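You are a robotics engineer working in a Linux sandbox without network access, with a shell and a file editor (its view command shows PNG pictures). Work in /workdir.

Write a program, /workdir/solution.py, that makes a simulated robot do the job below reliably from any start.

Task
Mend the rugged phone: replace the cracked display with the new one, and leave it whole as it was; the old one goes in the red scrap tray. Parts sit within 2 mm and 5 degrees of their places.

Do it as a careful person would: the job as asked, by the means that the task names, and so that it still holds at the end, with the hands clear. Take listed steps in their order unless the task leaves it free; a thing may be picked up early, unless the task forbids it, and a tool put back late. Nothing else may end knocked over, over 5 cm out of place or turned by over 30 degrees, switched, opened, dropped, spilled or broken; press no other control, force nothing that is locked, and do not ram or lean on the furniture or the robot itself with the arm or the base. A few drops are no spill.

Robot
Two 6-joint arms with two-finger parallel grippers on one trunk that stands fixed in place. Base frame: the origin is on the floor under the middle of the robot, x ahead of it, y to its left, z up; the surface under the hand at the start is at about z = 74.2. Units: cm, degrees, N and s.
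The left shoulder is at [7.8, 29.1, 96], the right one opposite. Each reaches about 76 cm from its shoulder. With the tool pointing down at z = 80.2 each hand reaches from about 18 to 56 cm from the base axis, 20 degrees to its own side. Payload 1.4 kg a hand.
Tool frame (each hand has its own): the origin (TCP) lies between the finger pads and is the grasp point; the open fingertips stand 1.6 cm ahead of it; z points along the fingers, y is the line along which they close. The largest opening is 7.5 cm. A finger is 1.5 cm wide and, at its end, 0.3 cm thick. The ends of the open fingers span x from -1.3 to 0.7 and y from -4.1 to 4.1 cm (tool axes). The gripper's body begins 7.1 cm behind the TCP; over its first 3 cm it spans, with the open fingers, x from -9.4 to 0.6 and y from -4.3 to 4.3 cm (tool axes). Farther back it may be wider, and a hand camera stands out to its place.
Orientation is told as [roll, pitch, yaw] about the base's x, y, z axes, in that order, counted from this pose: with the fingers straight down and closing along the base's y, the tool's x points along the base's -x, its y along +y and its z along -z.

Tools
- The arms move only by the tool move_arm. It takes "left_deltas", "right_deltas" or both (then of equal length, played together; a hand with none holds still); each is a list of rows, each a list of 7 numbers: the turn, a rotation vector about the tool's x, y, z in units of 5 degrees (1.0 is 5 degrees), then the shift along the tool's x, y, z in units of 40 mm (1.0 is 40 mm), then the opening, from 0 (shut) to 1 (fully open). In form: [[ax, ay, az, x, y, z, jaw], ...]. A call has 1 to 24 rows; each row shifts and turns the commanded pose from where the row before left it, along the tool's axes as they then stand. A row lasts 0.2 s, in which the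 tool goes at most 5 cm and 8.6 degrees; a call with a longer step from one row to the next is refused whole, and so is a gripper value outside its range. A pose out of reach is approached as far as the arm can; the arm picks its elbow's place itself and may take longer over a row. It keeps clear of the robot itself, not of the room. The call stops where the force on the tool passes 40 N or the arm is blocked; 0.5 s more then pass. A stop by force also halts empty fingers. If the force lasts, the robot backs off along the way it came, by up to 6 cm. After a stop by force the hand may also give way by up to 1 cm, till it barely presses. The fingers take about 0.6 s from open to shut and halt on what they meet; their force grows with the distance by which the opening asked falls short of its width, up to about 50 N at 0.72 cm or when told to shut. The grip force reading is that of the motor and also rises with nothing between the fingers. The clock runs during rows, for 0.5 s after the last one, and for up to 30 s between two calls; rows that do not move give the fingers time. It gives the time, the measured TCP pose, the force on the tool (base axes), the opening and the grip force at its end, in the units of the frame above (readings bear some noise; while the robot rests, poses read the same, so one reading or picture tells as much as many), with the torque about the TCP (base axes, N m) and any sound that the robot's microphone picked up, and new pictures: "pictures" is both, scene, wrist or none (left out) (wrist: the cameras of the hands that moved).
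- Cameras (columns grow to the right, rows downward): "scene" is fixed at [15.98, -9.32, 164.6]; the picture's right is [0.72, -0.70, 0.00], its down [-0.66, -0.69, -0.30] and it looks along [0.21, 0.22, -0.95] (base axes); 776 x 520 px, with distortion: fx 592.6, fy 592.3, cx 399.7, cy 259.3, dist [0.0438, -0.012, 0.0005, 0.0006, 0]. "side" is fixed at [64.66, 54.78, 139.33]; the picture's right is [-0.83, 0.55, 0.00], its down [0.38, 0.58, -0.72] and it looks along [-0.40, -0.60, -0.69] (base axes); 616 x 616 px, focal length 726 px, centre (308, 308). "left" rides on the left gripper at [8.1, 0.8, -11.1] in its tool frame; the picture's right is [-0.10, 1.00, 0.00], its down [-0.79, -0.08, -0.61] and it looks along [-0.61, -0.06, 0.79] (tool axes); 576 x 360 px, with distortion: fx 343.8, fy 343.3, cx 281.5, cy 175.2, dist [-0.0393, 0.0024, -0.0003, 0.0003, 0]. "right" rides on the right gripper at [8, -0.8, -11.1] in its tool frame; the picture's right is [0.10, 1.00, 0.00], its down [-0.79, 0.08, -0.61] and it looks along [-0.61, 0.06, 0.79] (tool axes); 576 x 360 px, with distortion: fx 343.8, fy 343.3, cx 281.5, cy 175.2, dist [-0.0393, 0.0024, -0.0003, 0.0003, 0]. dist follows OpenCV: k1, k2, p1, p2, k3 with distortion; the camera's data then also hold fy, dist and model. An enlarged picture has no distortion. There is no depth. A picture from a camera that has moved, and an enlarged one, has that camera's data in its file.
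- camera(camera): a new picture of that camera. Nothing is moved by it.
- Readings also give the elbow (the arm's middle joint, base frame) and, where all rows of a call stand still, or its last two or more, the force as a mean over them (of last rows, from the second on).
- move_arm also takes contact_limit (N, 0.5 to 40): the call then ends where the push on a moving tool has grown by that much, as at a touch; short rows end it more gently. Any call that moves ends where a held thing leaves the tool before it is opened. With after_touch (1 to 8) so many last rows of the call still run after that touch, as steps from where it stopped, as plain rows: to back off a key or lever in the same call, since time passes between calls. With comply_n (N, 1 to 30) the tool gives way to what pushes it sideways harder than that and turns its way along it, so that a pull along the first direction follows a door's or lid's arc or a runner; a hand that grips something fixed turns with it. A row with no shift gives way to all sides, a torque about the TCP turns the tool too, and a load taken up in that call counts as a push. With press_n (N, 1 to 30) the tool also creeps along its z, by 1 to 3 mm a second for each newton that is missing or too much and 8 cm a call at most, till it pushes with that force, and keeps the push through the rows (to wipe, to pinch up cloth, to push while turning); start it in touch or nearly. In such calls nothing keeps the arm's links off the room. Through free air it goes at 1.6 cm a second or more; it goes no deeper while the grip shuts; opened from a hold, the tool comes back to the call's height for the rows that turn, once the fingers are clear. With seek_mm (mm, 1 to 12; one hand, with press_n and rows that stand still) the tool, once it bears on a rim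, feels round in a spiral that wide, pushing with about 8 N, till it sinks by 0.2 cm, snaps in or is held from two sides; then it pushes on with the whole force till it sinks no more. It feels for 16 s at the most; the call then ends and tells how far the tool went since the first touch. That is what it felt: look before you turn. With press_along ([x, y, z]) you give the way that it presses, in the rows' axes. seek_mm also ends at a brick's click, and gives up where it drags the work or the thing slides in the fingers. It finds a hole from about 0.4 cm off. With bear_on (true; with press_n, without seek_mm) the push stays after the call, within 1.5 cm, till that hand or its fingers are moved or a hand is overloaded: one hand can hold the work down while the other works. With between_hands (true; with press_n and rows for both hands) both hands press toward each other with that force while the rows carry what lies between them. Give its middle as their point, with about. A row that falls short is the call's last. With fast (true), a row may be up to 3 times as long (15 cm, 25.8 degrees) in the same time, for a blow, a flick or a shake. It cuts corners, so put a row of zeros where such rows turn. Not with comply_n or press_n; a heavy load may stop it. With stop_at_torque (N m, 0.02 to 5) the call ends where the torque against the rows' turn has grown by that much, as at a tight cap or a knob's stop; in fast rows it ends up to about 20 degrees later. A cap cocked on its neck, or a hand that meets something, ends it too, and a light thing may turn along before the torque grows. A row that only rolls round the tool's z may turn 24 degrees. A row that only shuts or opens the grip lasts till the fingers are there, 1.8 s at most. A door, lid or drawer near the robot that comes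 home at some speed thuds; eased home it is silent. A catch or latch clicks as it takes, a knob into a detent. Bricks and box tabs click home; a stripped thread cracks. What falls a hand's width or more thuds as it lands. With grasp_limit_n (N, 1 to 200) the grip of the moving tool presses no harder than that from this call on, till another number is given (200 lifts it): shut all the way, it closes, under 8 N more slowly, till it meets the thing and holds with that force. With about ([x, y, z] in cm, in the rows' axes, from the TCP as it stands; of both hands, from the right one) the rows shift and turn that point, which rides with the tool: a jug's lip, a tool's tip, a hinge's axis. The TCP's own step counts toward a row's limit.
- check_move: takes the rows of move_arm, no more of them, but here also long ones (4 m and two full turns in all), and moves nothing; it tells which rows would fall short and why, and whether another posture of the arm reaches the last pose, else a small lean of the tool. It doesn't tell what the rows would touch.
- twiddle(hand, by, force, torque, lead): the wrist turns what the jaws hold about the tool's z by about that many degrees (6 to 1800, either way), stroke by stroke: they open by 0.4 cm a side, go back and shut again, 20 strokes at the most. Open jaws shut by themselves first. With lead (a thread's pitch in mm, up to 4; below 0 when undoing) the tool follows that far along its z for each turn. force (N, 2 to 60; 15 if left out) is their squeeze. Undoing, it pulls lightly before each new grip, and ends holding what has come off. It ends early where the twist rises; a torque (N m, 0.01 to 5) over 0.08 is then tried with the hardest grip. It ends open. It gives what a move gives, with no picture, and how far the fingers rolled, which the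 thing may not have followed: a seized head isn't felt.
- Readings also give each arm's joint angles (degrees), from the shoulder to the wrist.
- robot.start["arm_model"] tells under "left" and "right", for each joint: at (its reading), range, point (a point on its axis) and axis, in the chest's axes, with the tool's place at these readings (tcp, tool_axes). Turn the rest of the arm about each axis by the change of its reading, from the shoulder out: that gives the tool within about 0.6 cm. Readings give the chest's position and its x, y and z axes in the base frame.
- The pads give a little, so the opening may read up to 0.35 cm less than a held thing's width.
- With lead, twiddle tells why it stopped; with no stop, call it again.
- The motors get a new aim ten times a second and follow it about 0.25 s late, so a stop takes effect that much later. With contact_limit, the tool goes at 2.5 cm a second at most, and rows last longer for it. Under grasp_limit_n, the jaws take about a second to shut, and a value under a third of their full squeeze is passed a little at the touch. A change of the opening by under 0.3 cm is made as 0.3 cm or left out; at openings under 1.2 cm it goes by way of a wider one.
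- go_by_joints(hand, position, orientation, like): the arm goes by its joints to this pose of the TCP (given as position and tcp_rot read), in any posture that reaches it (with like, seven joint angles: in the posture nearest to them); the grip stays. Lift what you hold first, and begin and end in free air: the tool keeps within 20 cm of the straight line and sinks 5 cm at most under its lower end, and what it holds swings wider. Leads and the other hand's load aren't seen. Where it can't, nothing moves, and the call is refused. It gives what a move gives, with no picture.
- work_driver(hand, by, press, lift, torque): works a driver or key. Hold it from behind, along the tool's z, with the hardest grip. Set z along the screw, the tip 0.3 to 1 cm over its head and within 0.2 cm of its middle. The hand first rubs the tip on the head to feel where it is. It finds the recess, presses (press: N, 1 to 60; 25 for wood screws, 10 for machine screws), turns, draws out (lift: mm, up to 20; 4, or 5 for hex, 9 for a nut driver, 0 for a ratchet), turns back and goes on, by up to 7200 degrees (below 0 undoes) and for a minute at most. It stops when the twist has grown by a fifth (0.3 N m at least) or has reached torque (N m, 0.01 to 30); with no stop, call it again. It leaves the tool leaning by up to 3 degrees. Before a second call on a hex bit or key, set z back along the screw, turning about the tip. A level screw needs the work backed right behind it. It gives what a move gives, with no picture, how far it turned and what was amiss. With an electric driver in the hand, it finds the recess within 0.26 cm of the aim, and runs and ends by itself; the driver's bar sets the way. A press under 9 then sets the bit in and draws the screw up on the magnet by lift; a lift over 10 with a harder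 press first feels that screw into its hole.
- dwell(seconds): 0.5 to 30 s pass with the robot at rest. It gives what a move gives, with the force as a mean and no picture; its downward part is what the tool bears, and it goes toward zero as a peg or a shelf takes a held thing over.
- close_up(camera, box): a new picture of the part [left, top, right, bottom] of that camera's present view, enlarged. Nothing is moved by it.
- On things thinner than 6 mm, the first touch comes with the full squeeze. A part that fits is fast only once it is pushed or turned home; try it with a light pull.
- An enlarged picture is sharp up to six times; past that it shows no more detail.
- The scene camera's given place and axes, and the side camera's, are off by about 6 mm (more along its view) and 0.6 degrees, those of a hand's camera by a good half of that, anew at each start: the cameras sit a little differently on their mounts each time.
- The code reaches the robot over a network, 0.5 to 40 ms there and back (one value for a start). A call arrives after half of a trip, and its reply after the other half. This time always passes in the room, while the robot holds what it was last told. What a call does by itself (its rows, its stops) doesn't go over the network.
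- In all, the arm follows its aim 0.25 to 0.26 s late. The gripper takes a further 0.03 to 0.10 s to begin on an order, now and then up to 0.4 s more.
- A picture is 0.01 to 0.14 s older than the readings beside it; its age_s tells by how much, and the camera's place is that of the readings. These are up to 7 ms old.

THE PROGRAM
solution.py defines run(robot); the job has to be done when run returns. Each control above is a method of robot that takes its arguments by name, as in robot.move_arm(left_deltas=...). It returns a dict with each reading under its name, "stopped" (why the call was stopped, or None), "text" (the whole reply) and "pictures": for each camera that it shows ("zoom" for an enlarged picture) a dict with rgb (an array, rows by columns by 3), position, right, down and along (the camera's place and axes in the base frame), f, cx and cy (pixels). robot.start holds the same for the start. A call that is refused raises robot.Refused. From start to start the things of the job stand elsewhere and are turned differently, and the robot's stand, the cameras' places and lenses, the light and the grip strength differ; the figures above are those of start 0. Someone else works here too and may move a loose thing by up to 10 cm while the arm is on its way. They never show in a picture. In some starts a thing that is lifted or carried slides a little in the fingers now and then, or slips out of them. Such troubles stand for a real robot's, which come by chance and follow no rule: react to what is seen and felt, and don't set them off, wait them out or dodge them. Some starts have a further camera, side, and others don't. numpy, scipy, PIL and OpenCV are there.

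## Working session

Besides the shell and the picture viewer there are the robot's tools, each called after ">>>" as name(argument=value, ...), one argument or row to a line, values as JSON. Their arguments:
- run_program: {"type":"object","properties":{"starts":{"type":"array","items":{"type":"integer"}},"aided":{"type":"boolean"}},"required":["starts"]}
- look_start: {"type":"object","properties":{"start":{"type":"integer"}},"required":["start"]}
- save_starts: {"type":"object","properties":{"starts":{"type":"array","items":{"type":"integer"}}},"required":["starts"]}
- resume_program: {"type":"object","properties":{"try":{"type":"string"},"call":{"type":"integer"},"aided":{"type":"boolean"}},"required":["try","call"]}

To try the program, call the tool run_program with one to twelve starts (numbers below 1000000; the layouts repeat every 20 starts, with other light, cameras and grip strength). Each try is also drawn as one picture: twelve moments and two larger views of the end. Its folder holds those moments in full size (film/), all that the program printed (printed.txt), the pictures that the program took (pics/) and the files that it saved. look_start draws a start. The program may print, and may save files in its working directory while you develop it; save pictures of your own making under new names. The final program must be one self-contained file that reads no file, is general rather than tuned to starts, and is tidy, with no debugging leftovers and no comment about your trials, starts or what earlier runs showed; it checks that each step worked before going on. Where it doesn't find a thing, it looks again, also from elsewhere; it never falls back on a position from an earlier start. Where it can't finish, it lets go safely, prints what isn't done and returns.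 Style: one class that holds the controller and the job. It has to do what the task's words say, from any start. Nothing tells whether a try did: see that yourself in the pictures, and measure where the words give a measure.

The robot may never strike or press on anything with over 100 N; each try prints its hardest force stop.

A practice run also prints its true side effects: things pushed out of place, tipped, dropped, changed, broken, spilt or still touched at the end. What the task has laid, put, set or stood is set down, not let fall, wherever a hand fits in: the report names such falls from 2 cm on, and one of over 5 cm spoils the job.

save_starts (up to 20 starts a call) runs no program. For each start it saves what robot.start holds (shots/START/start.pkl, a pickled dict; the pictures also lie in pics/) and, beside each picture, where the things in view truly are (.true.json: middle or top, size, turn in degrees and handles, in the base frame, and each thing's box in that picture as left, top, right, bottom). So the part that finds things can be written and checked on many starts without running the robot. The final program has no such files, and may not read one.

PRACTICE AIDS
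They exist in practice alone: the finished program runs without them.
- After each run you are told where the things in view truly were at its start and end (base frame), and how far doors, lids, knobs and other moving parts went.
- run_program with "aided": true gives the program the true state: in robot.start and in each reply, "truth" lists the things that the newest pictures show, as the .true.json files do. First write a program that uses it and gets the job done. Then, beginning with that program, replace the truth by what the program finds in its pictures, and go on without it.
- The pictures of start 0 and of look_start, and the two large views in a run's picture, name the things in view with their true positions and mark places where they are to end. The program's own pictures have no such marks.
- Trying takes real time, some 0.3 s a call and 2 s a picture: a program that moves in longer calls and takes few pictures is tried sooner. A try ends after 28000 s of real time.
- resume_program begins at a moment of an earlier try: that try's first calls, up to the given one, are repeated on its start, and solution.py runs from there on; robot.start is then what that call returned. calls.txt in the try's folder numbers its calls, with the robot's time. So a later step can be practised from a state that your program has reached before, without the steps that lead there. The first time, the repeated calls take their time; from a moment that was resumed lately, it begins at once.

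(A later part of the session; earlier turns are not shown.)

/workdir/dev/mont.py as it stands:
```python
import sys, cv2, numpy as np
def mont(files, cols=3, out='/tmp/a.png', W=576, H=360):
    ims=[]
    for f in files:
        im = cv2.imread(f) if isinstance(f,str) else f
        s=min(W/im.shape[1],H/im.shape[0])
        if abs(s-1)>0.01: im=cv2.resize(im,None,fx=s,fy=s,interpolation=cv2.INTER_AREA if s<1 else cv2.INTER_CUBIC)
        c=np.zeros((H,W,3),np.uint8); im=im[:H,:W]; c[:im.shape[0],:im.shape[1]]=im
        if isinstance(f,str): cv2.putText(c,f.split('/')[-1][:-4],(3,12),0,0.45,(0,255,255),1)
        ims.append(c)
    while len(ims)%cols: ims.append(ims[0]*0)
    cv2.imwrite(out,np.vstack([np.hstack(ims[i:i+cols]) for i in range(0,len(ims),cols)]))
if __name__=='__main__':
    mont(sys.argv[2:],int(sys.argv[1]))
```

```bash
cd /workdir; sed -n 860,1114p dev/p2.py; cat dev/harness.py; sed -n 322,345p dev/p1.py
```

```text
            line = self.sight(name)
            held['pose'] = pose(line * (distance / np.linalg.norm(line) - 1)) @ held['pose']
            if np.linalg.norm(self.sight(name) - self.felt) > .1:
                self.felt = None

    def feel(self, name):
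        """Rest the held part beside its seat, on the pegs or on a rail, whose height tells how far off it is."""
        def off_seat():
            return self.off_seat(name) - [0, 0, PARTS[name]['perch'], 0, 0, 0]

        self.lower('left', self.align(name, (0, .3), 2 * FINE) + PARTS[name]['perch'] - .3)
        self.see_fit(name)
        held, line = self.things[name], self.sight(name)
        held['pose'] = pose(-line * off_seat()[2] / (inv(self.seat(name)) @ self.tool('left'))[2, :3].dot(line)) @ held['pose']
        self.felt = self.sight(name)

    def align(self, name, shift, tolerance=FINE):
        """Bring the held part to where lowering it by the shoulder will take it into its seat, shifted
        so. Gives the tool's height for the seated part."""
        def over(height):
            entering = rise(entry) @ self.seat(name) @ pose([*shift, 0]) @ inv(self.things[name]['pose'])
            return stepped(entering, self.slant('left') * (height - entry))

        entry = PARTS[name]['entry']
        self.glide('left', over(entry + .55), step=.5)
        for _ in range(5):
            self.settle('left', over(entry + .45), tolerance)
            self.see_fit(name)
            if self.within('left', over(entry + .45), 1.4 * tolerance):
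                break
        return over(0)[2, 3]

    def fit(self, name):
        """Bring the held part into its seat; where it rides on something, try a little aside."""
        part = PARTS[name]
        self.travel('left', rise(part['entry'] + 1.2) @ self.seat(name) @ inv(self.things[name]['pose']))
        self.see_fit(name, 1.5)
        brackets = [self.off_seat(other)[0] for other in BRACKETS if name == 'bezel']
        for shift in ((0, 0), (0, 0), (.07, 0), (-.07, 0), (0, -.06), (0, .06), (.14, 0), (-.14, 0)):
            if (self.hook_on if 'bumper' in name else self.set_in)(name, np.add(shift, (sum(brackets) / 2, 0))):
                return
        self.misfits += 1
        raise RuntimeError(f'the {name} does not go into its seat')

    def set_in(self, name, shift):
        """Lower a part until it rests, and see whether that is in its seat."""
        if 'perch' in PARTS[name] and self.felt is None:
            self.feel(name)
        self.lower('left', self.align(name, shift) - .3)
        self.see_fit(name)
        return self.sits(name) and (self.felt is not None or 'perch' not in PARTS[name])

    def hook_on(self, name, shift):
        """Lower a bumper just beyond the phone's end, draw it against that end and press it on."""
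        end = np.sign(PARTS[name]['seat'][0, 3])
        self.grip('left', width_of(name) - 1.1, 50)
        self.lower('left', self.align(name, shift + [.15 * end, 0]) + .6)
        for height in (.35, -.1):
            self.glide('left', self.seat(name) @ pose([-.2 * end, 0, height]) @ inv(self.things[name]['pose']), step=.2)
        self.press(name, 28)
        return name in self.snapped

    def sits(self, name):
        x, y, z, _, _, yaw = self.off_seat(name)
        return ([abs(x), abs(y), z, abs(yaw)] < np.multiply(PARTS[name]['play'], 1 + self.misfits / 5)).all()

    def check_seat(self, name):
        """See that a part sits; the display at both ends, as it looks much the same with one of them lifted."""
        for along in (None, 5)[:1 + ('display' in name)]:
            if along:
                self.travel('left', rise(2.2) @ self.seat(name) @ pose([along, 0, 1.6], DOWN))
            self.expect('left', name, .8)
            if not self.sits(name):
                self.misfits += 1
                raise RuntimeError(f'the {name} does not sit in its seat')

    # ------------------------------------------------------------ the job's steps

    def find_phone(self):
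        self.put('fixture', 'bench', flat(42, 8, BENCH, 0))
        self.put('body', 'fixture', self.where('fixture'))
        for name in list(PARTS)[:-1]:
            self.put(name, 'body', self.seat(name))
        self.seek('left', 'fixture')

    def find_others(self):
        phone = self.where('fixture')
        self.put('tray', 'bench', phone @ pose([0, -20, 0]))
        self.seek('right', 'tray')
        self.put('new display', 'bench', phone @ pose([0, 15, 0]))
        self.seek('left', 'new display', 1.1)
        self.put('rest', 'bench', rise(-1.1) @ self.where('new display'))

    def get_bearings(self, hand):
        self.travel(hand, self.where('body') @ pose([-3, 0, 10], DOWN))
        self.see_phone(hand, LONG_VIEW, 5)

    def get_ready(self, hand):
        self.calibrate(hand)
        if hand == 'left':
            self.get_bearings(hand)
        else:
            self.go_home(hand)

    def turn_to(self, name):
        """Begin work on a part; if it has strayed, find it."""
        self.part = name
        if name in self.astray and self.things[name]['on'] == 'bench':
            self.seek('left' if self.where(name)[1, 3] > 0 else 'right', name, 1)

    def parking(self, name):
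        """Where a part that is to go back on had best wait, and a test of whether it can be fetched from a place."""
        least = min(48, self.best_grasp('left', name, self.seat(name))[1] - 2)
        near = apply(self.where('fixture'), [PARTS[name]['seat'][0, 3] / 2, 11, 0])[:2]
        return near, lambda T: self.best_grasp('left', name, T, pose([-2, 0, 0]) @ T, self.seat(name))[1] > least

    def keep_room(self):
        grasp, _ = self.plan_pull('bezel')
        near, suits = self.parking('bezel')
        room = self.find_room('left', 'bezel', near, lambda T: suits(T) and self.bend('left', T @ grasp) > 45)
        self.put('reserve', 'bench', room)

    def remove(self, name):
        """Take a part off the phone, or from wherever it has strayed, and lay it on the mat."""
        self.turn_to(name)
        if name in self.snapped:
            self.pull_off(name)
        elif self.things[name]['on'] == 'bench' and name not in self.astray:
            return
        self.take('left', name, self.where(name))
        if name == 'bezel':
            self.things.pop('reserve', None)
        self.park('left', name, *self.parking(name))

    def scrap(self, name):
        """Lay the old display in the tray; if no hand reaches both, pass it on by way of the mat."""
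        def in_tray():
            return self.where('tray') @ rise(.4)

        def merit(hand, *places):
            return self.best_grasp(hand, name, *places)[1]

        self.turn_to(name)
        for _ in range(3):
            outline = np.abs(apply(inv(in_tray()) @ self.where(name), box_of(name)[0]))
            if self.things[name]['on'] == 'bench' and (outline < [7.9, 5.4, 1.2]).all():
                return self.go_home('right')
            hand, other = sorted(HOME, reverse=True, key=lambda hand: (
                name in self.on(hand), merit(hand, self.where(name), in_tray()), merit(hand, self.where(name))))
            self.go_home(other)
            if hand == 'right' and self.bias[hand] is NO_BIAS and self.things[name]['on'] == 'body':
                self.get_bearings(hand)
            self.take(hand, name, in_tray() if merit(hand, self.where(name), in_tray()) else self.where(name))
            held = inv(self.things[name]['pose'])
            if self.bend(hand, rise(4) @ in_tray() @ held):
                self.travel(hand, rise(3.2) @ in_tray() @ held)
                self.expect(hand, 'tray', 2.5)
                self.lay(hand, name, in_tray())
            else:
                self.park(hand, name, (32, 0), lambda T: merit(other, T, in_tray()))
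        raise RuntimeError('the tray is out of reach')

    def mount(self, name):
        """Put a part on the phone. After a trouble with the bezel, see to the brackets under it first."""
        self.part = name
        recheck = name == 'bezel' and self.attempt and name not in self.snapped
        if recheck or name in self.astray:
            self.remove(name)
        for bracket in BRACKETS if recheck else ():
            if not self.still_sits(bracket):
                self.mount(bracket)
                self.part = name
        if name not in self.snapped:
            self.take('left', name, self.seat(name))
            self.measure_hold(name)
            self.fit(name)
            self.relax('left')
            self.put(name, 'body', self.seat(name))
            self.felt = None
            self.grip('left', PARTS[name]['opening'])
            self.lift('left', 2)
        if name in SNAP_FITS and name not in self.snapped:
            self.check_seat(name)
            self.press_home(name)
        if name in self.snapped:
            self.put(name, 'body', self.seat(name))
        elif name in SNAP_FITS:
            raise RuntimeError(f'the {name} did not snap in')
        self.check_seat(name)

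    def still_sits(self, name):
        if self.things[name]['on'] != 'body':
            return False
        self.travel('left', rise(2.2) @ self.seat(name) @ self.best_grasp('left', name, self.seat(name))[0])
        self.expect('left', name, 1.5)
        return self.sits(name)

    def recover(self):
        """After a trouble: note what was lost from the fingers, and get the hands into free air."""
        for hand in HOME:
            for name in self.on(hand):
                if name in self.snapped:
                    self.put(name, 'body', self.seat(name))
                    self.grip(hand, PARTS[name]['opening'])
                elif not self.holds(hand, name):
                    self.lose(name)
        self.stop_holding()
        for hand in HOME:
            self.relax(hand)
            low = BENCH + 9 - self.tool(hand)[2, 3]
            if low > 0 and not self.on(hand):
                self.lift(hand, low)

    def persist(self, step, *arguments):
        """Do a step, trying again after troubles; says whether it got done."""
        self.misfits = 0
        for self.attempt in range(9):
            try:
                if self.attempt:
                    self.recover()
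                step(*arguments)
                return True
            except (RuntimeError, self.robot.Refused) as trouble:
                print(f'Trouble: {trouble}.')
        return False

    def withdraw(self):
        """Lay down whatever is held, if need be where it came from, and clear the hands away."""
        self.recover()
        for hand in HOME:
            for name in self.on(hand):
                if name in self.spot or self.attempt > 1:
                    self.lay(hand, name, self.spot.get(name, self.seat(name)))
                else:
                    self.park(hand, name, self.where(name)[:2, 3], lambda T: True)
            self.go_home(hand)

    def steps(self):
        steps = [('find the phone', self.find_phone), ('find the tray and the new display', self.find_others)]
        steps += [(f'set up the {hand} camera', self.get_ready, hand) for hand in ('right', 'left')]
        steps += [('find room for the bezel', self.keep_room)]
        steps += [(f'take off the {name}', self.remove, name) for name in list(PARTS)[:-2]]
        steps += [('lay the cracked display in the tray', self.scrap, 'cracked display')]
        return steps + [(f'fit the {name}', self.mount, name) for name in list(PARTS)[::-1] if name != 'cracked display']

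    def mend(self):
        steps = self.steps()
        while steps and self.persist(*steps[0][1:]):
            steps.pop(0)
        self.persist(self.withdraw)
        print('Not done: ' + ', '.join(step[0] for step in steps) + '.' if steps else 'The phone is mended.')


def run(robot):
    Mender(robot).mend()

# ---- development harness
import pickle, os, time as _time, traceback
np.set_printoptions(precision=2,suppress=True,linewidth=170)
class Proxy:
    def __init__(s,robot,n0=0): s._r=robot; s.n=n0; s.start=robot.start; s.Refused=robot.Refused; s.log=[]; s.pic=None; s.truth=[]
    def __getattr__(s,k):
        f=getattr(s._r,k)
        def g(**kw):
            s.n+=1; cut=k=='move_arm' and inject(kw); r=f(**kw)
            if cut: r=dict(r,stopped='INJECTED DROP')
            if 'truth' in r: s.truth=r['truth']
            if k=='close_up' and 'truth' in r and PROXY[1].astray: tell_truth(r['truth'])
            if k in('camera','close_up'):
                p=r['pictures']['zoom' if k=='close_up' else kw['camera']]; cv2.imwrite(f'v{s.n:04d}.png',p['rgb'][:,:,::-1]); s.pic=(s.n,kw['camera'],{a:b for a,b in p.items() if a!='rgb'})
            elif k!='check_move':
                s.log.append(dict(n=s.n,kw=kw,rep={a:b for a,b in r.items() if a not in('pictures','truth','text')}))
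                if 'heard' in r['text']: note('HEARD',r['text'].split('heard:')[1].strip()[:60])
                if r['stopped']: note('STOPPED',r['stopped'])
                if 'out of reach' in r['text']: note('REACH',r['text'].split('out of reach')[1][20:170])
            elif 'would fall short' in r['text']: note('CHECK',r['text'][:200].replace('\n',' '))
            return r
        return g
DROP=dict(on=False,seed=0,at=None,only=None)
def inject(kw):
    m=PROXY[1]
    for h in HOME:
        if h+'_deltas' in kw and DROP['at'] is not None and m.on(h) and m.on(h)[0] not in m.snapped and len(kw[h+'_deltas'])>3:
            n=m.on(h)[0]; rows=kw[h+'_deltas']; T=m.aim[h]; off=inv(m.reading(h))@m.where(n); d=lambda T:np.linalg.norm((T@off)[:2,3]-m.seat(n)[:2,3])
            d0=d(m.reading(h)); ds=[]
            for row in rows: T=T@twist(np.r_[np.array(row[3:6])*4,np.array(row[:3])*5]); ds.append(d(T))
            hit=[i for i,x in enumerate(ds) if (x-DROP['at'])*(d0-DROP['at'])<0 and abs(ds[-1]-d0)>3 or DROP['at']<0 and d0<1 and i==2 and m.where(n)[2,3]>m.seat(n)[2,3]+(.9 if n in SNAP_FITS else -1)]
            if hit:
                i=max(hit[0]-1,0); del rows[i+3:]
                for row in rows[i:]: row[6]=min(1,(width_of(n)+.6)/7.5)
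                note('DROP',n,f"at {DROP['at']:.1f}"); DROP['at']=None; return True
def truth_of(m,n):
    ts=[t for t in m.robot.truth if ('bracket' if 'bracket' in n else n) in t['name']]
    if not ts: return ''
    t=min(ts,key=lambda t:np.linalg.norm(np.array(t['centre'][:2])-m.where(n)[:2,3])); return f"TRUE {t['centre']} {t['foot_top_z']} t{t['tilt']}"
def tell_truth(truth):
    m=PROXY[1]; key={'cracked display':'cracked','new display':'new display','bezel':'bezel'}
    things=truth if isinstance(truth,list) else truth.get('things',[])
    for n in m.astray:
        for t in things:
            if key.get(n,n.split()[1] if 'bracket' in n else n) in t.get('name',''):
                s=f"{t.get('centre')} yaw {t.get('yaw')} tilt {t.get('tilt')}"
                if DROP.get(n)!=s: DROP[n]=s; note('   TRUTH',n,s)
_track=track; TRACKS=[]; PROXY=[]; LOG=open('dev.txt','w')
def note(*a): print(f'[{PROXY[0].n}]',*a,file=LOG,flush=True)
def strip(scene): return {k:dict(on=v['on'],pose=v['pose'],w=None) for k,v in scene.items()}
def track(view,scene,names,spreads,search=0):
    before=strip(scene); r=_track(view,scene,names,spreads,search); m=PROXY[1]
    TRACKS.append(dict(looks={k:[i for i,l in enumerate(THINGS[k]['looks']) if l is t['shape']] for k,t in m.things.items()},astray=set(m.astray),pic=PROXY[0].pic,before=before,after=strip(scene),names=names,spreads=spreads,search=search,r=r,w={h:m.opening(h) for h in m.arm}))
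    note('   see',view['camera'][0],names[0][:7],f's{search:g}',f'{r:.2f}',*[f"{k[:5]}{gap(inv(before[k]['pose'])@scene[k]['pose'],np.eye(4))}" for k in spreads if k!='body' and spreads[k][0]>.01]); return r
def snapshot(m):
    pickle.dump({k:v for k,v in m.__dict__.items() if k not in('robot','reply','arm','steps')},open(f'state{m.robot.n:04d}.pkl','wb'))
def wrap(name,after=None):
    f=getattr(Mender,name)
    def g(m,*a,**k):
        n=m.robot.n
        try: r=f(m,*a,**k)
        except RuntimeError as e:
            if not hasattr(e,'told'): note('TROUBLE in',name,e); e.told=1
            raise
        if after:
            s=after(m,r,*a)
            if s: note(' ',name,s)
        return r
    setattr(Mender,name,g)
def xyh(T): return np.array([*T[:3,3],heading(T)])
wrap('grasp',lambda m,r,h,n,G:f"{n} w={m.opening(h)} lean {np.degrees(np.arcsin(G[0,2])):.0f} held {gap(G@m.things[n]['pose'],np.eye(4))}")
wrap('grip',lambda m,r,h,o,*a:f'w={m.opening(h)}' if m.part and 0<o<width_of(m.part)-.9 and not m.holds(h,m.part) else '')
wrap('lay',lambda m,r,h,n,T:f'{n} {xyh(T)} -> {xyh(m.where(n))}')
wrap('seek',lambda m,r,h,n,*a:f'{n} {xyh(m.where(n))} tilt {Rotation.from_matrix(m.where(n)[:3,:3]).as_euler("xyz",degrees=True)[:2]}')
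wrap('drag',lambda m,r,h,n:n)
wrap('lose',lambda m,r,n:f'{n} {xyh(m.where(n))}')
wrap('calibrate',lambda m,r,h:f'{h} {m.in_camera[h][:3,3]}')
wrap('hold_down',lambda m,r,w:f"tip {apply(inv(m.where('body'))@m.tool('right'),[0,0,1.6])} want {apply(inv(m.where('body'))@w[2],[0,0,1.6])} F {m.reply['right_ft_force']}")
wrap('lower',lambda m,r,h,z:' '.join(f'{n} {m.off_seat(n)}' for n in m.on(h)))
wrap('sits',lambda m,r,n:f'{n} {r} {m.off_seat(n)} {truth_of(m,n)}')
wrap('feel',lambda m,r,n:f'{n} {m.off_seat(n)} {truth_of(m,n)}')
wrap('align',lambda m,r,n,s,*a:f"{n} {s} -> {m.off_seat(n)[:2]-m.slant('left')[:2]*(m.off_seat(n)[2]-PARTS[n]['entry'])}")
wrap('press',lambda m,r,n,f:f"{n} {n in m.snapped} {m.off_seat(n)}")
wrap('measure_hold',lambda m,r,n:f"{n} {gap(m.things[n]['pose'],np.eye(4))[:3]}")
wrap('plan_pull',lambda m,r,n:f"{n} at {r[0][0,3]:.1f} lean {np.degrees(np.arcsin(r[0][0,2])):.0f} hold {apply(inv(m.where('body'))@r[1][2],[0,0,1.6])[0]:.1f} strength {m.strength(m.posture('right',r[1][2])):.1f} q {m.posture('right',r[1][2]).round()} apart {clearance(extents(r[1][2],hand_pieces('right',0)),extents(m.where(n)@r[0],hand_pieces('left',6.5))):.1f}")
for _n in('command','glide','see_phone','expect','find_room','pull_off','check_seat','fit','park','take','mount','remove'): wrap(_n)
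_persist=Mender.persist
def persist(m,step,*a):
    snapshot(m); note('=====',step.__name__ if step.__name__!='g' else '',*a,f't={m.reply["time_s"]:.0f}'); n=m.robot.n
    if STOP and STOP(step,a,m): raise SystemExit
    if DROP['on'] and a and a[0] in PARTS and (not DROP['only'] or any(k in a[0] for k in DROP['only'])):
        rng=np.random.default_rng([DROP['seed'],int(abs(m.where('tray')[0,3])*1000),list(PARTS).index(a[0]),len(m.on('body')),a[0] in m.on('body')]); DROP['at']=rng.uniform(-1,21 if 'crack' in a[0] else 10)
    else: DROP['at']=None
    r=_persist(m,step,*a); print(n,*a,'ok' if r else 'FAILED',m.attempt or '',end='; '); return r
Mender.persist=persist; STOP=None
def begin(robot,state=None,n0=0):
    if state: n0=int(state[-8:-4])
    p=Proxy(robot,n0); m=Mender(p); PROXY[:]=[p,m]
    if state:
        m.__dict__.update(pickle.load(open('/workdir/runs/'+state,'rb')))
        for k,t in m.things.items(): t['shape']=THINGS[k]['looks'][:2][-1 if t['on']=='body' else 0]
    return m
def finish(m): pickle.dump(dict(calls=m.robot.log,tracks=TRACKS),open('log.pkl','wb'))
def run(robot,state=None,first=None):
    m=begin(robot,state)
    if first:
        steps=m.steps(); i=[k for k,s in enumerate(steps) if first in s[0]][0]; m.steps=lambda:steps[i:]
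    try: m.mend()
    except SystemExit: pass
    finally: finish(m); print('calls',m.robot.n,'t',m.reply['time_s'])
             ((.62, .14, 1.6), (.62, .22, 1.6), 4), ((.65, .271, 1.55), (.65, .55, 0), 12)]
    points, tangents = [], []
    for side, (a, b, count) in itertools.product((1, -1), lines):
        a, b = (np.add(end, [0, opening / 2, 0]) * [1, side, 1] for end in (a, b))
        points += list(np.linspace(a + .12 * (b - a), b - .12 * (b - a), count))
        tangents += [(a - b) * side] * count
    return np.array(points), np.array(tangents)


# ---------------------------------------------------------------- matching edges in a picture

def make_view(picture):
    """A picture without distortion, with its camera's data."""
    rgb, f = picture['rgb'], picture['f']
    centre = np.array([picture['cx'], picture['cy']]) - .5
    if 'dist' in picture:
        lens = [np.array([[f, 0, centre[0]], [0, fy, centre[1]], [0, 0, 1]]) for fy in (picture['fy'], f)]
        rgb = cv2.undistort(rgb, lens[0], np.array(picture['dist']), None, lens[1])
    axes = Rotation.from_matrix(np.c_[picture['right'], picture['down'], picture['along']]).as_matrix()
    return dict(rgb=rgb.astype(np.float32), f=f, centre=centre, size=np.array(rgb.shape[1::-1]),
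                pose=pose(picture['position'], axes))


def pixels(view, points):
```

```bash
cd /workdir; ls runs | tail -12; grep -v " see " runs/055_start84/dev.txt | head -150 | cut -c1-170
```

```text
049_start62
049_start71
049_start72
050_start71
051_start71
052_start80
052_start81
052_start83
052_start84
053_start84
054_start84
055_start84
[266] =====  new display t=385
[281]   grasp new display w=4.93 lean 0 held [-0.1   0.    0.07 -0.42  0.24  0.  ]
[283]   measure_hold new display [-2.94  0.    1.77]
[290]   align new display (0, 0.3) -> [0.1  0.29]
[291]   lower new display [-0.04  0.38 -0.09  0.22 -0.17  0.17]
[292]   feel new display [-0.09  0.36  0.13  0.32 -0.38  0.13] TRUE [37.9, 9.9, 77.0] [76.7, 77.3] t0
[296]   align new display [0. 0.] -> [0.02 0.01]
[297]   lower new display [-0.06  0.06  0.04 -0.2  -0.08  0.16]
[298]   sits new display False [ 0.01  0.    0.13 -0.16 -0.2   0.23] TRUE [38.0, 9.5, 77.0] [76.7, 77.2] t0
[300]   align new display [0. 0.] -> [ 0.05 -0.  ]
[301]   lower new display [-0.04  0.05 -0.    0.09 -0.04  0.13]
[302]   sits new display False [ 0.02  0.    0.13  0.06 -0.18  0.1 ] TRUE [38.0, 9.5, 77.0] [76.7, 77.2] t0
[307]   align new display [0.07 0.  ] -> [ 0.04 -0.04]
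[308]   lower new display [-0.04  0.01  0.05  0.24 -0.24 -0.05]
[309]   sits new display False [ 0.08  0.02  0.14  0.35 -0.5  -0.01] TRUE [38.0, 9.5, 77.0] [76.7, 77.2] t0
[315]   align new display [-0.07  0.  ] -> [-0.1  -0.01]
[316]   lower new display [-0.15  0.02  0.07  0.13 -0.18  0.12]
[317]   sits new display False [-0.09 -0.01  0.16  0.14 -0.52  0.09] TRUE [37.8, 9.5, 77.0] [76.7, 77.3] t1
[319]   align new display [ 0.   -0.06] -> [ 0.07 -0.13]
[320]   lower new display [-0.01 -0.09 -0.01  0.21 -0.55  0.12]
[321]   sits new display False [ 0.05 -0.13  0.17  0.19 -0.74  0.16] TRUE [38.0, 9.4, 77.0] [76.7, 77.3] t1
[335]   align new display [0.   0.06] -> [0.04 0.1 ]
[336]   lower new display [-0.03  0.12  0.09  0.89 -0.38 -0.44]
[337]   sits new display False [ 0.04  0.09  0.17  0.96 -0.61 -0.3 ] TRUE [38.0, 9.5, 76.9] [76.6, 77.3] t1
[355]   align new display [0.14 0.  ] -> [0.12 0.01]
[356]   lower new display [ 0.11  0.01  0.14  0.49 -0.43  0.03]
[357]   sits new display False [ 0.15 -0.03  0.21  0.54 -0.79  0.02] TRUE [38.2, 9.4, 77.0] [76.7, 77.3] t1
[361]   align new display [-0.14  0.  ] -> [-0.14  0.02]
[362]   lower new display [-0.11  0.01  0.12  0.39 -0.55 -0.01]
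[363]   sits new display False [-0.04 -0.04  0.22  0.41 -0.74 -0.  ] TRUE [38.0, 9.4, 77.0] [76.7, 77.3] t1
[363] TROUBLE in fit the new display does not go into its seat
[369]   measure_hold new display [-2.94  0.04  1.54]
[376]   align new display (0, 0.3) -> [0.13 0.22]
[377]   lower new display [ 0.05  0.27  0.06  0.14 -0.57 -0.06]
[378]   feel new display [ 0.11  0.3   0.13  0.26 -0.95 -0.04] TRUE [38.1, 9.8, 77.0] [76.7, 77.3] t1
[381]   align new display [0. 0.] -> [0.05 0.03]
[382]   lower new display [ 0.04  0.01  0.22 -0.16 -0.31  0.49]
[383]   sits new display False [ 0.03 -0.01  0.18 -0.19 -0.36  0.51] TRUE [38.0, 9.5, 77.0] [76.6, 77.4] t2
[388]   align new display [0. 0.] -> [ 0.08 -0.05]
[389]   lower new display [ 0.09 -0.05  0.16 -0.21 -0.14 -0.1 ]
[390]   sits new display False [ 0.06 -0.04  0.2  -0.2  -0.19 -0.09] TRUE [38.0, 9.4, 77.0] [76.6, 77.4] t2
[403]   align new display [0.07 0.  ] -> [ 0.09 -0.01]
[404]   lower new display [-0.04  0.07 -0.05  0.13 -0.1  -0.05]
[405]   sits new display False [ 0.06  0.    0.2   0.06 -0.42 -0.02] TRUE [38.0, 9.5, 77.0] [76.6, 77.4] t2
[408]   align new display [-0.07  0.  ] -> [-0.01 -0.03]
[409]   lower new display [ 0.05 -0.07  0.24 -0.13 -0.45  0.26]
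[410]   sits new display False [-0.01 -0.03  0.2   0.02 -0.37  0.25] TRUE [38.0, 9.4, 77.0] [76.6, 77.4] t2
[413]   align new display [ 0.   -0.06] -> [-0.04 -0.06]
[414]   lower new display [-0.   -0.08  0.25 -0.16 -0.29 -0.09]
[415]   sits new display False [-0.01 -0.09  0.23 -0.12 -0.34 -0.09] TRUE [38.0, 9.4, 77.0] [76.6, 77.4] t2
[420]   align new display [0.   0.06] -> [0.06 0.07]
[421]   lower new display [ 0.02  0.09  0.1   0.45 -0.51 -0.08]
[422]   sits new display False [ 0.06  0.05  0.19  0.44 -0.76 -0.17] TRUE [38.1, 9.5, 77.0] [76.6, 77.3] t1
[430]   align new display [0.14 0.  ] -> [ 0.27 -0.08]
[431]   lower new display [ 0.22 -0.05  0.19  0.33 -0.81 -0.11]
[432]   sits new display False [ 0.14 -0.01  0.2   0.54 -0.88 -0.12] TRUE [38.1, 9.5, 77.0] [76.7, 77.3] t1
[453]   align new display [-0.14  0.  ] -> [-0.01 -0.06]
[454]   lower new display [-0.06 -0.03  0.11  0.13 -0.91  0.35]
[455]   sits new display False [ 0.   -0.06  0.22  0.12 -1.1   0.28] TRUE [37.9, 9.4, 77.0] [76.7, 77.4] t1
[455] TROUBLE in fit the new display does not go into its seat
[461]   measure_hold new display [-2.93  0.04  1.41]
[467]   align new display (0, 0.3) -> [-0.04  0.26]
[468]   lower new display [-0.07  0.26  0.13 -0.25 -0.16 -0.2 ]
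[469]   feel new display [ 0.01  0.2   0.13 -0.23 -0.53 -0.35] TRUE [37.9, 9.7, 77.0] [76.6, 77.4] t2
[476]   align new display [0. 0.] -> [-0.01 -0.04]
[477]   lower new display [-0.04 -0.02  0.11 -0.51  0.32 -0.33]
[478]   sits new display False [-0.05 -0.03  0.17 -0.56  0.24 -0.28] TRUE [37.9, 9.5, 77.0] [76.6, 77.5] t3
[483]   align new display [0. 0.] -> [-0.06 -0.02]
[484]   lower new display [-0.13  0.01  0.09 -0.19  0.53  0.15]
[485]   sits new display False [-0.07 -0.03  0.16 -0.33  0.26  0.08] TRUE [37.9, 9.5, 77.0] [76.6, 77.5] t2
[488]   align new display [0.07 0.  ] -> [0.11 0.02]
[489]   lower new display [ 0.05  0.05  0.08 -0.08  0.26  0.03]
[490]   sits new display False [ 0.06  0.    0.14 -0.17  0.1  -0.05] TRUE [38.0, 9.5, 77.0] [76.6, 77.4] t2
[499]   align new display [-0.07  0.  ] -> [-0.02 -0.05]
[500]   lower new display [-0.07 -0.03  0.08 -0.57  0.02  0.02]
[501]   sits new display False [-0.03 -0.07  0.16 -0.66 -0.07  0.19] TRUE [37.9, 9.5, 77.0] [76.6, 77.5] t2
[505]   align new display [ 0.   -0.06] -> [-0.05 -0.03]
[506]   lower new display [-0.09 -0.    0.09 -0.24  0.44  0.06]
[507]   sits new display False [-0.05 -0.03  0.15 -0.23  0.22 -0.03] TRUE [37.9, 9.5, 77.0] [76.6, 77.4] t2
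[516]   align new display [0.   0.06] -> [-0.04  0.03]
[517]   lower new display [-0.13  0.08  0.05 -0.03  0.11  0.2 ]
[518]   sits new display False [-0.06  0.04  0.12 -0.05 -0.03  0.14] TRUE [37.9, 9.6, 77.0] [76.6, 77.4] t2
[524]   align new display [0.14 0.  ] -> [ 0.15 -0.03]
[525]   lower new display [ 0.04  0.02 -0.02  0.09  0.18  0.16]
[526]   sits new display False [ 0.1  -0.05  0.13 -0.01 -0.18  0.4 ] TRUE [38.0, 9.5, 77.0] [76.6, 77.4] t2
[533]   align new display [-0.14  0.  ] -> [-0.12 -0.04]
[534]   lower new display [-0.2   0.01  0.06 -0.33  0.2   0.07]
[535]   sits new display False [-0.11 -0.03  0.15 -0.41  0.18  0.07] TRUE [37.8, 9.5, 77.0] [76.6, 77.4] t2
[535] TROUBLE in fit the new display does not go into its seat
[541]   measure_hold new display [-2.95  0.03  1.43]
[549]   align new display (0, 0.3) -> [0.1  0.16]
[550]   lower new display [ 0.01  0.21  0.08 -0.11 -0.58  0.13]
[551]   feel new display [ 0.11  0.23  0.13  0.01 -0.94  0.19] TRUE [38.0, 9.8, 77.1] [76.8, 77.4] t1
[555]   align new display [0. 0.] -> [0.08 0.02]
[556]   lower new display [ 0.05  0.05  0.14 -0.37 -0.44  0.04]
[557]   sits new display False [ 0.08  0.02  0.16 -0.33 -0.6  -0.01] TRUE [38.0, 9.6, 77.0] [76.7, 77.4] t2
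[560]   align new display [0. 0.] -> [ 0.05 -0.03]
[561]   lower new display [ 0.04 -0.03  0.16 -0.27 -0.05  0.13]
[562]   sits new display False [ 0.   -0.05  0.17 -0.37 -0.06  0.04] TRUE [37.9, 9.5, 77.0] [76.6, 77.4] t2
[565]   align new display [0.07 0.  ] -> [0.11 0.01]
[566]   lower new display [ 0.09  0.04  0.17 -0.05  0.01 -0.06]
[567]   sits new display False [ 0.05 -0.03  0.18 -0.19 -0.03 -0.29] TRUE [38.0, 9.5, 77.0] [76.6, 77.4] t2
[574]   align new display [-0.07  0.  ] -> [-0.03  0.  ]
[575]   lower new display [-0.08  0.03  0.09 -0.2  -0.36  0.19]
[576]   sits new display False [ 0.03 -0.03  0.16 -0.29 -0.54  0.17] TRUE [37.9, 9.5, 77.0] [76.6, 77.4] t2
[579]   align new display [ 0.   -0.06] -> [ 0.03 -0.03]
[580]   lower new display [-0.01 -0.01  0.13 -0.02  0.08  0.14]
[581]   sits new display False [ 0.01 -0.03  0.17 -0.02 -0.07  0.12] TRUE [37.9, 9.5, 77.0] [76.6, 77.4] t2
[584]   align new display [0.   0.06] -> [-0.02  0.09]
[585]   lower new display [-0.02  0.08  0.21  0.07 -0.17 -0.12]
[586]   sits new display False [-0.02  0.12  0.15  0.22 -0.37 -0.18] TRUE [37.9, 9.6, 77.0] [76.6, 77.4] t2
[591]   align new display [0.14 0.  ] -> [ 0.12 -0.  ]
[592]   lower new display [ 0.18 -0.04  0.13  0.25 -0.02 -0.14]
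[593]   sits new display False [ 0.18 -0.01  0.16  0.3  -0.31 -0.19] TRUE [38.1, 9.5, 77.0] [76.7, 77.3] t1
[596]   align new display [-0.14  0.  ] -> [-0.13 -0.02]
[597]   lower new display [-0.15 -0.01  0.14 -0.29 -0.39 -0.02]
[598]   sits new display False [-0.12 -0.03  0.18 -0.26 -0.59  0.02] TRUE [37.8, 9.5, 77.1] [76.7, 77.4] t2
[598] TROUBLE in fit the new display does not go into its seat
[604]   measure_hold new display [-2.94  0.02  1.38]
[611]   align new display (0, 0.3) -> [-0.02  0.26]
[612]   lower new display [-0.11  0.32  0.07  0.22 -0.27 -0.25]
[613]   feel new display [ 0.05  0.29  0.13  0.3  -0.57 -0.04] TRUE [37.9, 9.8, 77.0] [76.8, 77.3] t1
[620]   align new display [0. 0.] -> [ 0.08 -0.02]
[621]   lower new display [-0.02  0.02  0.05 -0.27 -0.22  0.18]
[622]   sits new display False [ 0.08 -0.05  0.16 -0.31 -0.58  0.32] TRUE [38.0, 9.5, 77.0] [76.7, 77.4] t2
[626]   align new display [0. 0.] -> [0.   0.02]
[627]   lower new display [-0.03  0.03  0.1   0.05  0.18 -0.09]
[628]   sits new display False [-0.   -0.01  0.19  0.01  0.15 -0.1 ] TRUE [37.9, 9.5, 77.0] [76.6, 77.4] t2
[634]   align new display [0.07 0.  ] -> [ 0.06 -0.02]
[635]   lower new display [-0.02  0.01  0.06  0.05 -0.11  0.02]
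[636]   sits new display False [ 0.08  0.03  0.17  0.21 -0.28  0.13] TRUE [38.0, 9.6, 77.0] [76.6, 77.4] t2
[638]   align new display [-0.07  0.  ] -> [-0.09  0.02]
[639]   lower new display [-0.19  0.07  0.06  0.14  0.1   0.09]
[640]   sits new display False [-0.11  0.02  0.19  0.02 -0.05  0.06] TRUE [37.8, 9.6, 77.0] [76.6, 77.4] t2
[643]   align new display [ 0.   -0.06] -> [ 0.01 -0.04]
[644]   lower new display [ 0.   -0.06  0.21 -0.04 -0.08  0.14]
[645]   sits new display False [ 0.01 -0.04  0.19  0.05 -0.07  0.12] TRUE [37.9, 9.5, 77.0] [76.6, 77.4] t2
[649]   align new display [0.   0.06] -> [-0.    0.05]
[650]   lower new display [-0.11  0.1   0.02  0.41 -0.06 -0.07]
[651]   sits new display False [ 0.01  0.08  0.17  0.41 -0.23 -0.09] TRUE [37.9, 9.6, 77.0] [76.6, 77.4] t2
[654]   align new display [0.14 0.  ] -> [ 0.15 -0.03]
[655]   lower new display [ 0.17 -0.05  0.23  0.   -0.14 -0.15]
[656]   sits new display False [ 0.16 -0.03  0.2   0.08 -0.44 -0.2 ] TRUE [38.1, 9.5, 77.1] [76.7, 77.4] t2
[661]   align new display [-0.14  0.  ] -> [-0.06  0.02]
[662]   lower new display [-0.12  0.01  0.12 -0.06 -0.53 -0.26]
[663]   sits new display False [-0.09  0.03  0.2   0.03 -0.47 -0.15] TRUE [37.8, 9.5, 77.0] [76.7, 77.4] t2
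[663] TROUBLE in fit the new display does not go into its seat
[669]   measure_hold new display [-2.95  0.04  1.24]
[677]   align new display (0, 0.3) -> [0.   0.18]
[678]   lower new display [ 0.06  0.15  0.16  0.14 -0.72 -0.23]
```

```bash
cd /workdir; cat shots/0/pics/*scene*.true.json | head -120; cat dev/dv.py | head -70
```

```text
{"time_s": 0.0, "things": [{"name": "rugged phone body", "centre": [38.0, 9.5, 76.3], "size": [5.7, 14.4, 1.5], "yaw": -90.0, "tilt": 0, "foot_top_z": [75.6, 77.1]}, {"name": "new display", "centre": [38.9, 24.8, 75.5], "size": [5.0, 11.3, 0.5], "yaw": -80.0, "tilt": 0, "foot_top_z": [75.3, 75.8], "box": [323, 177, 375, 213]}, {"name": "phone bezel", "centre": [38.0, 9.5, 77.0], "size": [6.0, 14.4, 0.7], "yaw": -90.0, "tilt": 0, "foot_top_z": [76.6, 77.3], "box": [376, 208, 455, 283]}, {"name": "orange bumper", "centre": [44.6, 9.5, 77.1], "size": [6.6, 1.7, 1.4], "yaw": -90.0, "tilt": 0, "foot_top_z": [76.4, 77.9], "box": [427, 199, 464, 236]}, {"name": "grey bumper", "centre": [31.4, 9.5, 77.1], "size": [6.6, 1.7, 1.4], "yaw": -90.0, "tilt": 0, "foot_top_z": [76.4, 77.9], "box": [366, 254, 404, 293]}, {"name": "cracked display", "centre": [38.0, 9.5, 76.8], "size": [5.0, 11.3, 0.5], "yaw": -90.0, "tilt": 0, "foot_top_z": [76.6, 77.1], "box": [383, 215, 447, 276]}, {"name": "scrap", "top": [38.0, -13.0, 74.6], "size": [10.4, 15.4], "yaw": -90.0}, {"name": "red scrap tray", "centre": [38.0, -13.0, 75.4], "size": [11.0, 16.0, 2.4], "yaw": -90.0, "tilt": 0, "foot_top_z": [74.2, 76.6], "box": [458, 314, 583, 387]}, {"name": "screen rest", "centre": [38.9, 24.8, 74.7], "size": [4.0, 6.8, 1.1], "yaw": -83.0, "tilt": 0, "foot_top_z": [74.2, 75.3]}, {"name": "purple cloth", "centre": [36.8, -38.2, 75.5], "corners": [[31.2, -48.6, 74.1], [36.8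, -49.6, 74.1], [47.6, -37.1, 74.1], [33.5, -29.2, 75.2]], "top_z": 79.0, "own_corners": [[40.0, -31.5, 74.2], [33.7, -36.9, 74.1], [31.2, -48.6, 74.1], [47.6, -37.1, 74.1]], "lies_open": 0.25, "box": [581, 426, 713, 530]}, {"name": "leaflet", "centre": [64.9, 5.1, 87.5], "size": [42.0, 19.3, 26.5], "yaw": -99.0, "tilt": 0, "foot_top_z": [74.2, 100.7], "box": [438, -11, 755, 295]}]}import sys,glob; sys.path.insert(0,'/workdir/dev')
exec(open('/workdir/dev/p1.py').read()); exec(open('/workdir/dev/p2.py').read())
import pickle
from mont import mont
np.set_printoptions(precision=2,suppress=True,linewidth=170)
def drawfit(view,scene,names,z=1):
    S=visible_edges(view,scene,names); M,q=find_edges(view,S,3)
    im=cv2.resize((255*(view['rgb'][:,:,::-1]/255)**.7).astype(np.uint8),None,fx=z,fy=z,interpolation=cv2.INTER_CUBIC)
    for i,u in enumerate(S['uv']):
        good=q[i]>.4 and abs((M[i]-u)@S['normal'][i])<1.3
        cv2.circle(im,tuple(np.round(((u+.5)*z-.5)*16).astype(int)),16,(0,255,0) if good else (255,0,255) if q[i]>.4 else (0,0,255),-1,cv2.LINE_AA,4)
    return im
def rundir(n): return glob.glob(f"/workdir/runs/{int(n):03d}_*")[0] if str(n).isdigit() else f"/workdir/runs/{int(n.split(':')[0]):03d}_start{n.split(':')[1]}"
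def tracks(n): return pickle.load(open(rundir(n)+'/log.pkl','rb'))['tracks']
def loadview(n,t):
    k,cam,p=t['pic']; return make_view(dict(p,rgb=cv2.imread(f'{rundir(n)}/v{k:04d}.png')[:,:,::-1].copy()))
def dress(t,key='after'):
    sc={k:dict(on=v['on'],pose=v['pose'].copy()) for k,v in t[key].items()}
    for k,v in sc.items():
        if k in THINGS: v['shape']=THINGS[k]['looks'][t['looks'][k][0]] if t.get('looks',{}).get(k) else THINGS[k]['looks'][:2][-1 if v['on']=='body' else 0]
        elif k in('left','right'): v['shape']=hand_shape(k,t['w'][k],.15 if v['on']=='camera' else .6)
    for k,v in sc.items():
        if k in PARTS and (v['on']==t['pic'][1] or k in t.get('astray',())) and k not in t['names']: v['shape']=[dict(s,material=FINGER) for s in v['shape']]
    return sc
def show(n,calls,z=1,cols=3):
    T=tracks(n); ims=[]
    for c in calls:
        ts=[t for t in T if t['pic'][0]==c]
        if not ts: ims.append(f'{rundir(n)}/v{c:04d}.png'); continue
        names=list(dict.fromkeys(sum([list(t['names']) for t in ts],[])))
        last=ts[-1] if not ts[-1].get('astray') else max([t for t in ts if t['names']==ts[-1]['names']],key=lambda t:t['r'])
        im=drawfit(loadview(n,last),dress(last),names,z); cv2.putText(im,str(c),(3,12),0,.45,(0,255,255),1); ims.append(im)
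    mont(ims,cols,W=576*z,H=360*z)
if __name__=='__main__':
    show(sys.argv[1],[int(c) for c in sys.argv[4:]],int(sys.argv[2]),int(sys.argv[3]))
def oldview(run,name):
    l=[l for l in pickle.load(open(run+'/log.pkl','rb')) if l['tag']==name][0]
    v=make_view(dict(l['pic'],rgb=cv2.imread(f'{run}/{name}.png')[:,:,::-1].copy())); h=l['cam']
    P=pose(l['last'][h+'_position'],turn(*l['last'][h+'_tcp_rot'])@DOWN)
    return v,P,l['cal'],l['last'][h+'_gripper_width']

def redo(n,calls,z=2,cols=2,k=0):
    T=tracks(n); ims=[]
    for c in calls:
        t=[t for t in T if t['pic'][0]==c][k]; v=loadview(n,t); sc=dress(t,'before'); r=track(v,sc,t['names'],t['spreads'],t['search'])
        print(c,round(r,2),*[(a,gap(inv(PARTS[a]['seat'])@sc[a]['pose'],np.eye(4))) for a in t['spreads'] if a in PARTS and sc[a]['on']=='body'])
        im=drawfit(v,sc,t['names'],z); cv2.putText(im,str(c),(3,12),0,.45,(0,255,255),1); ims.append(im)
    mont(ims,cols,W=576*z,H=360*z)
def mender(run,call):
    class R:
        start=pickle.load(open('/workdir/shots/0/start.pkl','rb'))
        def check_move(s,**k): return dict(text='ok')
    m=Mender(R()); m.__dict__.update(pickle.load(open(rundir(run)+f'/state{call:04d}.pkl','rb')))
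    for k,t in m.things.items(): t['shape']=THINGS[k]['looks'][:2][-1 if t['on']=='body' else 0]
    return m
def freemap(m):
    pts=np.dstack([GRID,np.full(GRID.shape[:2],BENCH)]); g=m.ground(pts,0)>BENCH
    im=np.zeros(m.free.shape+(3,),np.uint8); im[m.free]=(90,160,90); im[g,2]=255
    im=cv2.resize(im[::-1,::-1],None,fx=1.5,fy=1.5,interpolation=0)
    for x in range(20,68,10): cv2.putText(im,str(x),(0,int((68-x)*7.5)),0,.4,(255,255,255),1)
    for y in range(-40,56,10): cv2.putText(im,str(y),(int((56-y)*7.5),415),0,.4,(255,255,255),1)
    return im
```

```bash
cd /workdir; for d in runs/04[1-9]_* runs/05[0-4]_*; do if grep -q "new display" $d/dev.txt 2>/dev/null; then n=$(grep -c "sits new display" $d/dev.txt); if [ $n -gt 0 ]; then echo "== $d"; grep -E "(sits|measure_hold|feel) new display" $d/dev.txt | cut -c1-130 | head -14; fi; fi; done
```

```text
== runs/041_start27
[302]   measure_hold new display [-2.95 -0.03  2.17]
[311]   sits new display True [ 0.01  0.03 -0.08  0.07  0.18 -0.02]
[315]   sits new display True [-0.03  0.01  0.    0.08 -0.04  0.09]
== runs/042_start33
[291]   measure_hold new display [-2.98  0.01  1.82]
[309]   sits new display True [ 0.   -0.02 -0.02 -0.11 -0.23 -0.27]
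[313]   sits new display True [ 0.01 -0.04 -0.01 -0.06 -0.21 -0.36]
== runs/049_start60
[320]   measure_hold new display [-2.84  0.01  1.91]
[352]   sits new display True [ 0.04  0.03 -0.12  0.38 -0.43  0.13]
[356]   sits new display True [-0.01  0.   -0.02 -0.   -0.17 -0.12]
== runs/049_start71
[307]   measure_hold new display [-2.87  0.    1.91]
[325]   sits new display True [ 0.03  0.02 -0.04  0.21 -0.3   0.03]
[329]   sits new display True [ 0.    0.01 -0.01 -0.01 -0.17 -0.05]
== runs/052_start80
[288]   measure_hold new display [-2.85  0.    1.89]
[297]   sits new display False [-0.11  0.01 -0.02  0.08  0.23 -0.07]
[302]   sits new display True [ 0.   -0.01 -0.04  0.05 -0.13 -0.01]
[306]   sits new display True [-0.01 -0.02 -0.02  0.04 -0.11 -0.09]
== runs/052_start81
[307]   measure_hold new display [-2.85  0.03  1.93]
[323]   sits new display False [-0.09  0.06  0.07  0.21  0.39  0.03]
[341]   sits new display True [ 0.04 -0.05  0.07  0.09 -0.1  -0.1 ]
[345]   sits new display True [-0.01 -0.03 -0.02  0.05 -0.01 -0.04]
== runs/052_start83
[314]   measure_hold new display [-2.93 -0.01  1.77]
[323]   sits new display False [-0.11  0.02 -0.01  0.03  0.21 -0.  ]
[330]   sits new display True [-0.06  0.03 -0.02  0.12  0.32  0.2 ]
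[334]   sits new display True [-0.05  0.   -0.   -0.   -0.03 -0.09]
== runs/052_start84
[279]   measure_hold new display [-2.96  0.01  1.88]
[289]   sits new display True [-0.05  0.05  0.02  0.26 -0.36  0.19]
[293]   sits new display True [-0.06  0.02 -0.01  0.03  0.21 -0.11]
```

```bash
cd /workdir; grep -v " see " runs/055_start84/dev.txt | sed -n '150,330p' | grep -E "sits|feel|hold|grasp|=====|TROUBLE" | cut -c1-150
```

```text
[679]   feel new display [ 0.21  0.07  0.13  0.03 -1.12 -0.35] TRUE [38.1, 9.6, 77.0] [76.7, 77.3] t2
[686]   sits new display True [ 0.07 -0.    0.1   0.08 -0.71 -0.03] TRUE [38.0, 9.5, 77.0] [76.6, 77.4] t2
[690]   sits new display True [ 0.03 -0.01 -0.    0.   -0.   -0.03] TRUE [38.0, 9.5, 76.8] [76.6, 77.1] t0
[693]   sits new display True [-0.01 -0.01 -0.    0.    0.   -0.02] TRUE [38.0, 9.5, 76.8] [76.6, 77.1] t0
[693] =====  far bracket t=722
[720]   grasp far bracket w=4.3 lean 0 held [ 0.33  0.   -0.1   0.21 -0.37  0.  ]
[722]   measure_hold far bracket [-0.3   0.01  1.78]
[731]   feel far bracket [ 0.02  0.35  0.33  0.87 -0.13  0.09] TRUE [44.0, 9.9, 77.3] [77.1, 77.5] t2
[747]   sits far bracket False [-0.03 -0.01  0.22 -0.14  8.94 -0.18] TRUE [44.0, 9.5, 77.2] [77.0, 77.4] t1
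[766]   sits far bracket False [ 0.03 -0.03  0.38 -0.58  0.15 -0.05] TRUE [44.0, 9.5, 77.3] [77.1, 77.6] t9
[771]   sits far bracket False [ 0.08 -0.08  0.38 -0.49  0.17 -0.05] TRUE [44.1, 9.5, 77.3] [77.1, 77.6] t9
[776]   sits far bracket False [-0.01 -0.02  0.37 -0.48  0.37  0.  ] TRUE [43.9, 9.5, 77.3] [77.1, 77.6] t9
[782]   sits far bracket False [ 0.04 -0.08  0.4  -0.47 -0.83 -0.27] TRUE [44.0, 9.5, 77.4] [77.1, 77.6] t9
[790]   sits far bracket False [ 0.05  0.06  0.35  0.39 -0.28 -0.38] TRUE [44.0, 9.6, 77.3] [77.0, 77.6] t9
[798]   sits far bracket False [ 0.03  0.15  0.32  0.49 -0.01  0.12] TRUE [43.9, 9.7, 77.3] [77.0, 77.6] t8
[802]   sits far bracket False [ 0.    0.04  0.36  0.1  -0.69  0.04] TRUE [43.9, 9.6, 77.3] [77.1, 77.6] t9
[802] TROUBLE in fit the far bracket does not go into its seat
[809]   measure_hold far bracket [-0.39  0.    1.89]
[821]   feel far bracket [-0.01  0.35  0.33  1.01 -0.08  0.25] TRUE [43.9, 9.9, 77.3] [77.1, 77.6] t1
[837]   sits far bracket False [-0.05  0.03  0.25  0.22  0.18  0.37] TRUE [43.8, 9.6, 77.3] [77.1, 77.5] t1
[858]   sits far bracket True [ 0.05 -0.05  0.13 -0.03 -0.05  0.23] TRUE [43.9, 9.5, 77.1] [76.9, 77.3] t1
[862]   sits far bracket True [-0.06 -0.01 -0.01 -0.01  0.01  0.02] TRUE [43.9, 9.5, 76.9] [76.7, 77.1] t0
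[862] =====  near bracket t=869
[862] TROUBLE in take the near bracket is out of reach
[865] TROUBLE in take the near bracket is out of reach
[867] TROUBLE in take the near bracket is out of reach
[869] TROUBLE in take the near bracket is out of reach
[871] TROUBLE in take the near bracket is out of reach
[873] TROUBLE in take the near bracket is out of reach
[875] TROUBLE in take the near bracket is out of reach
[877] TROUBLE in take the near bracket is out of reach
[879] TROUBLE in take the near bracket is out of reach
[879] ===== withdraw t=884
```

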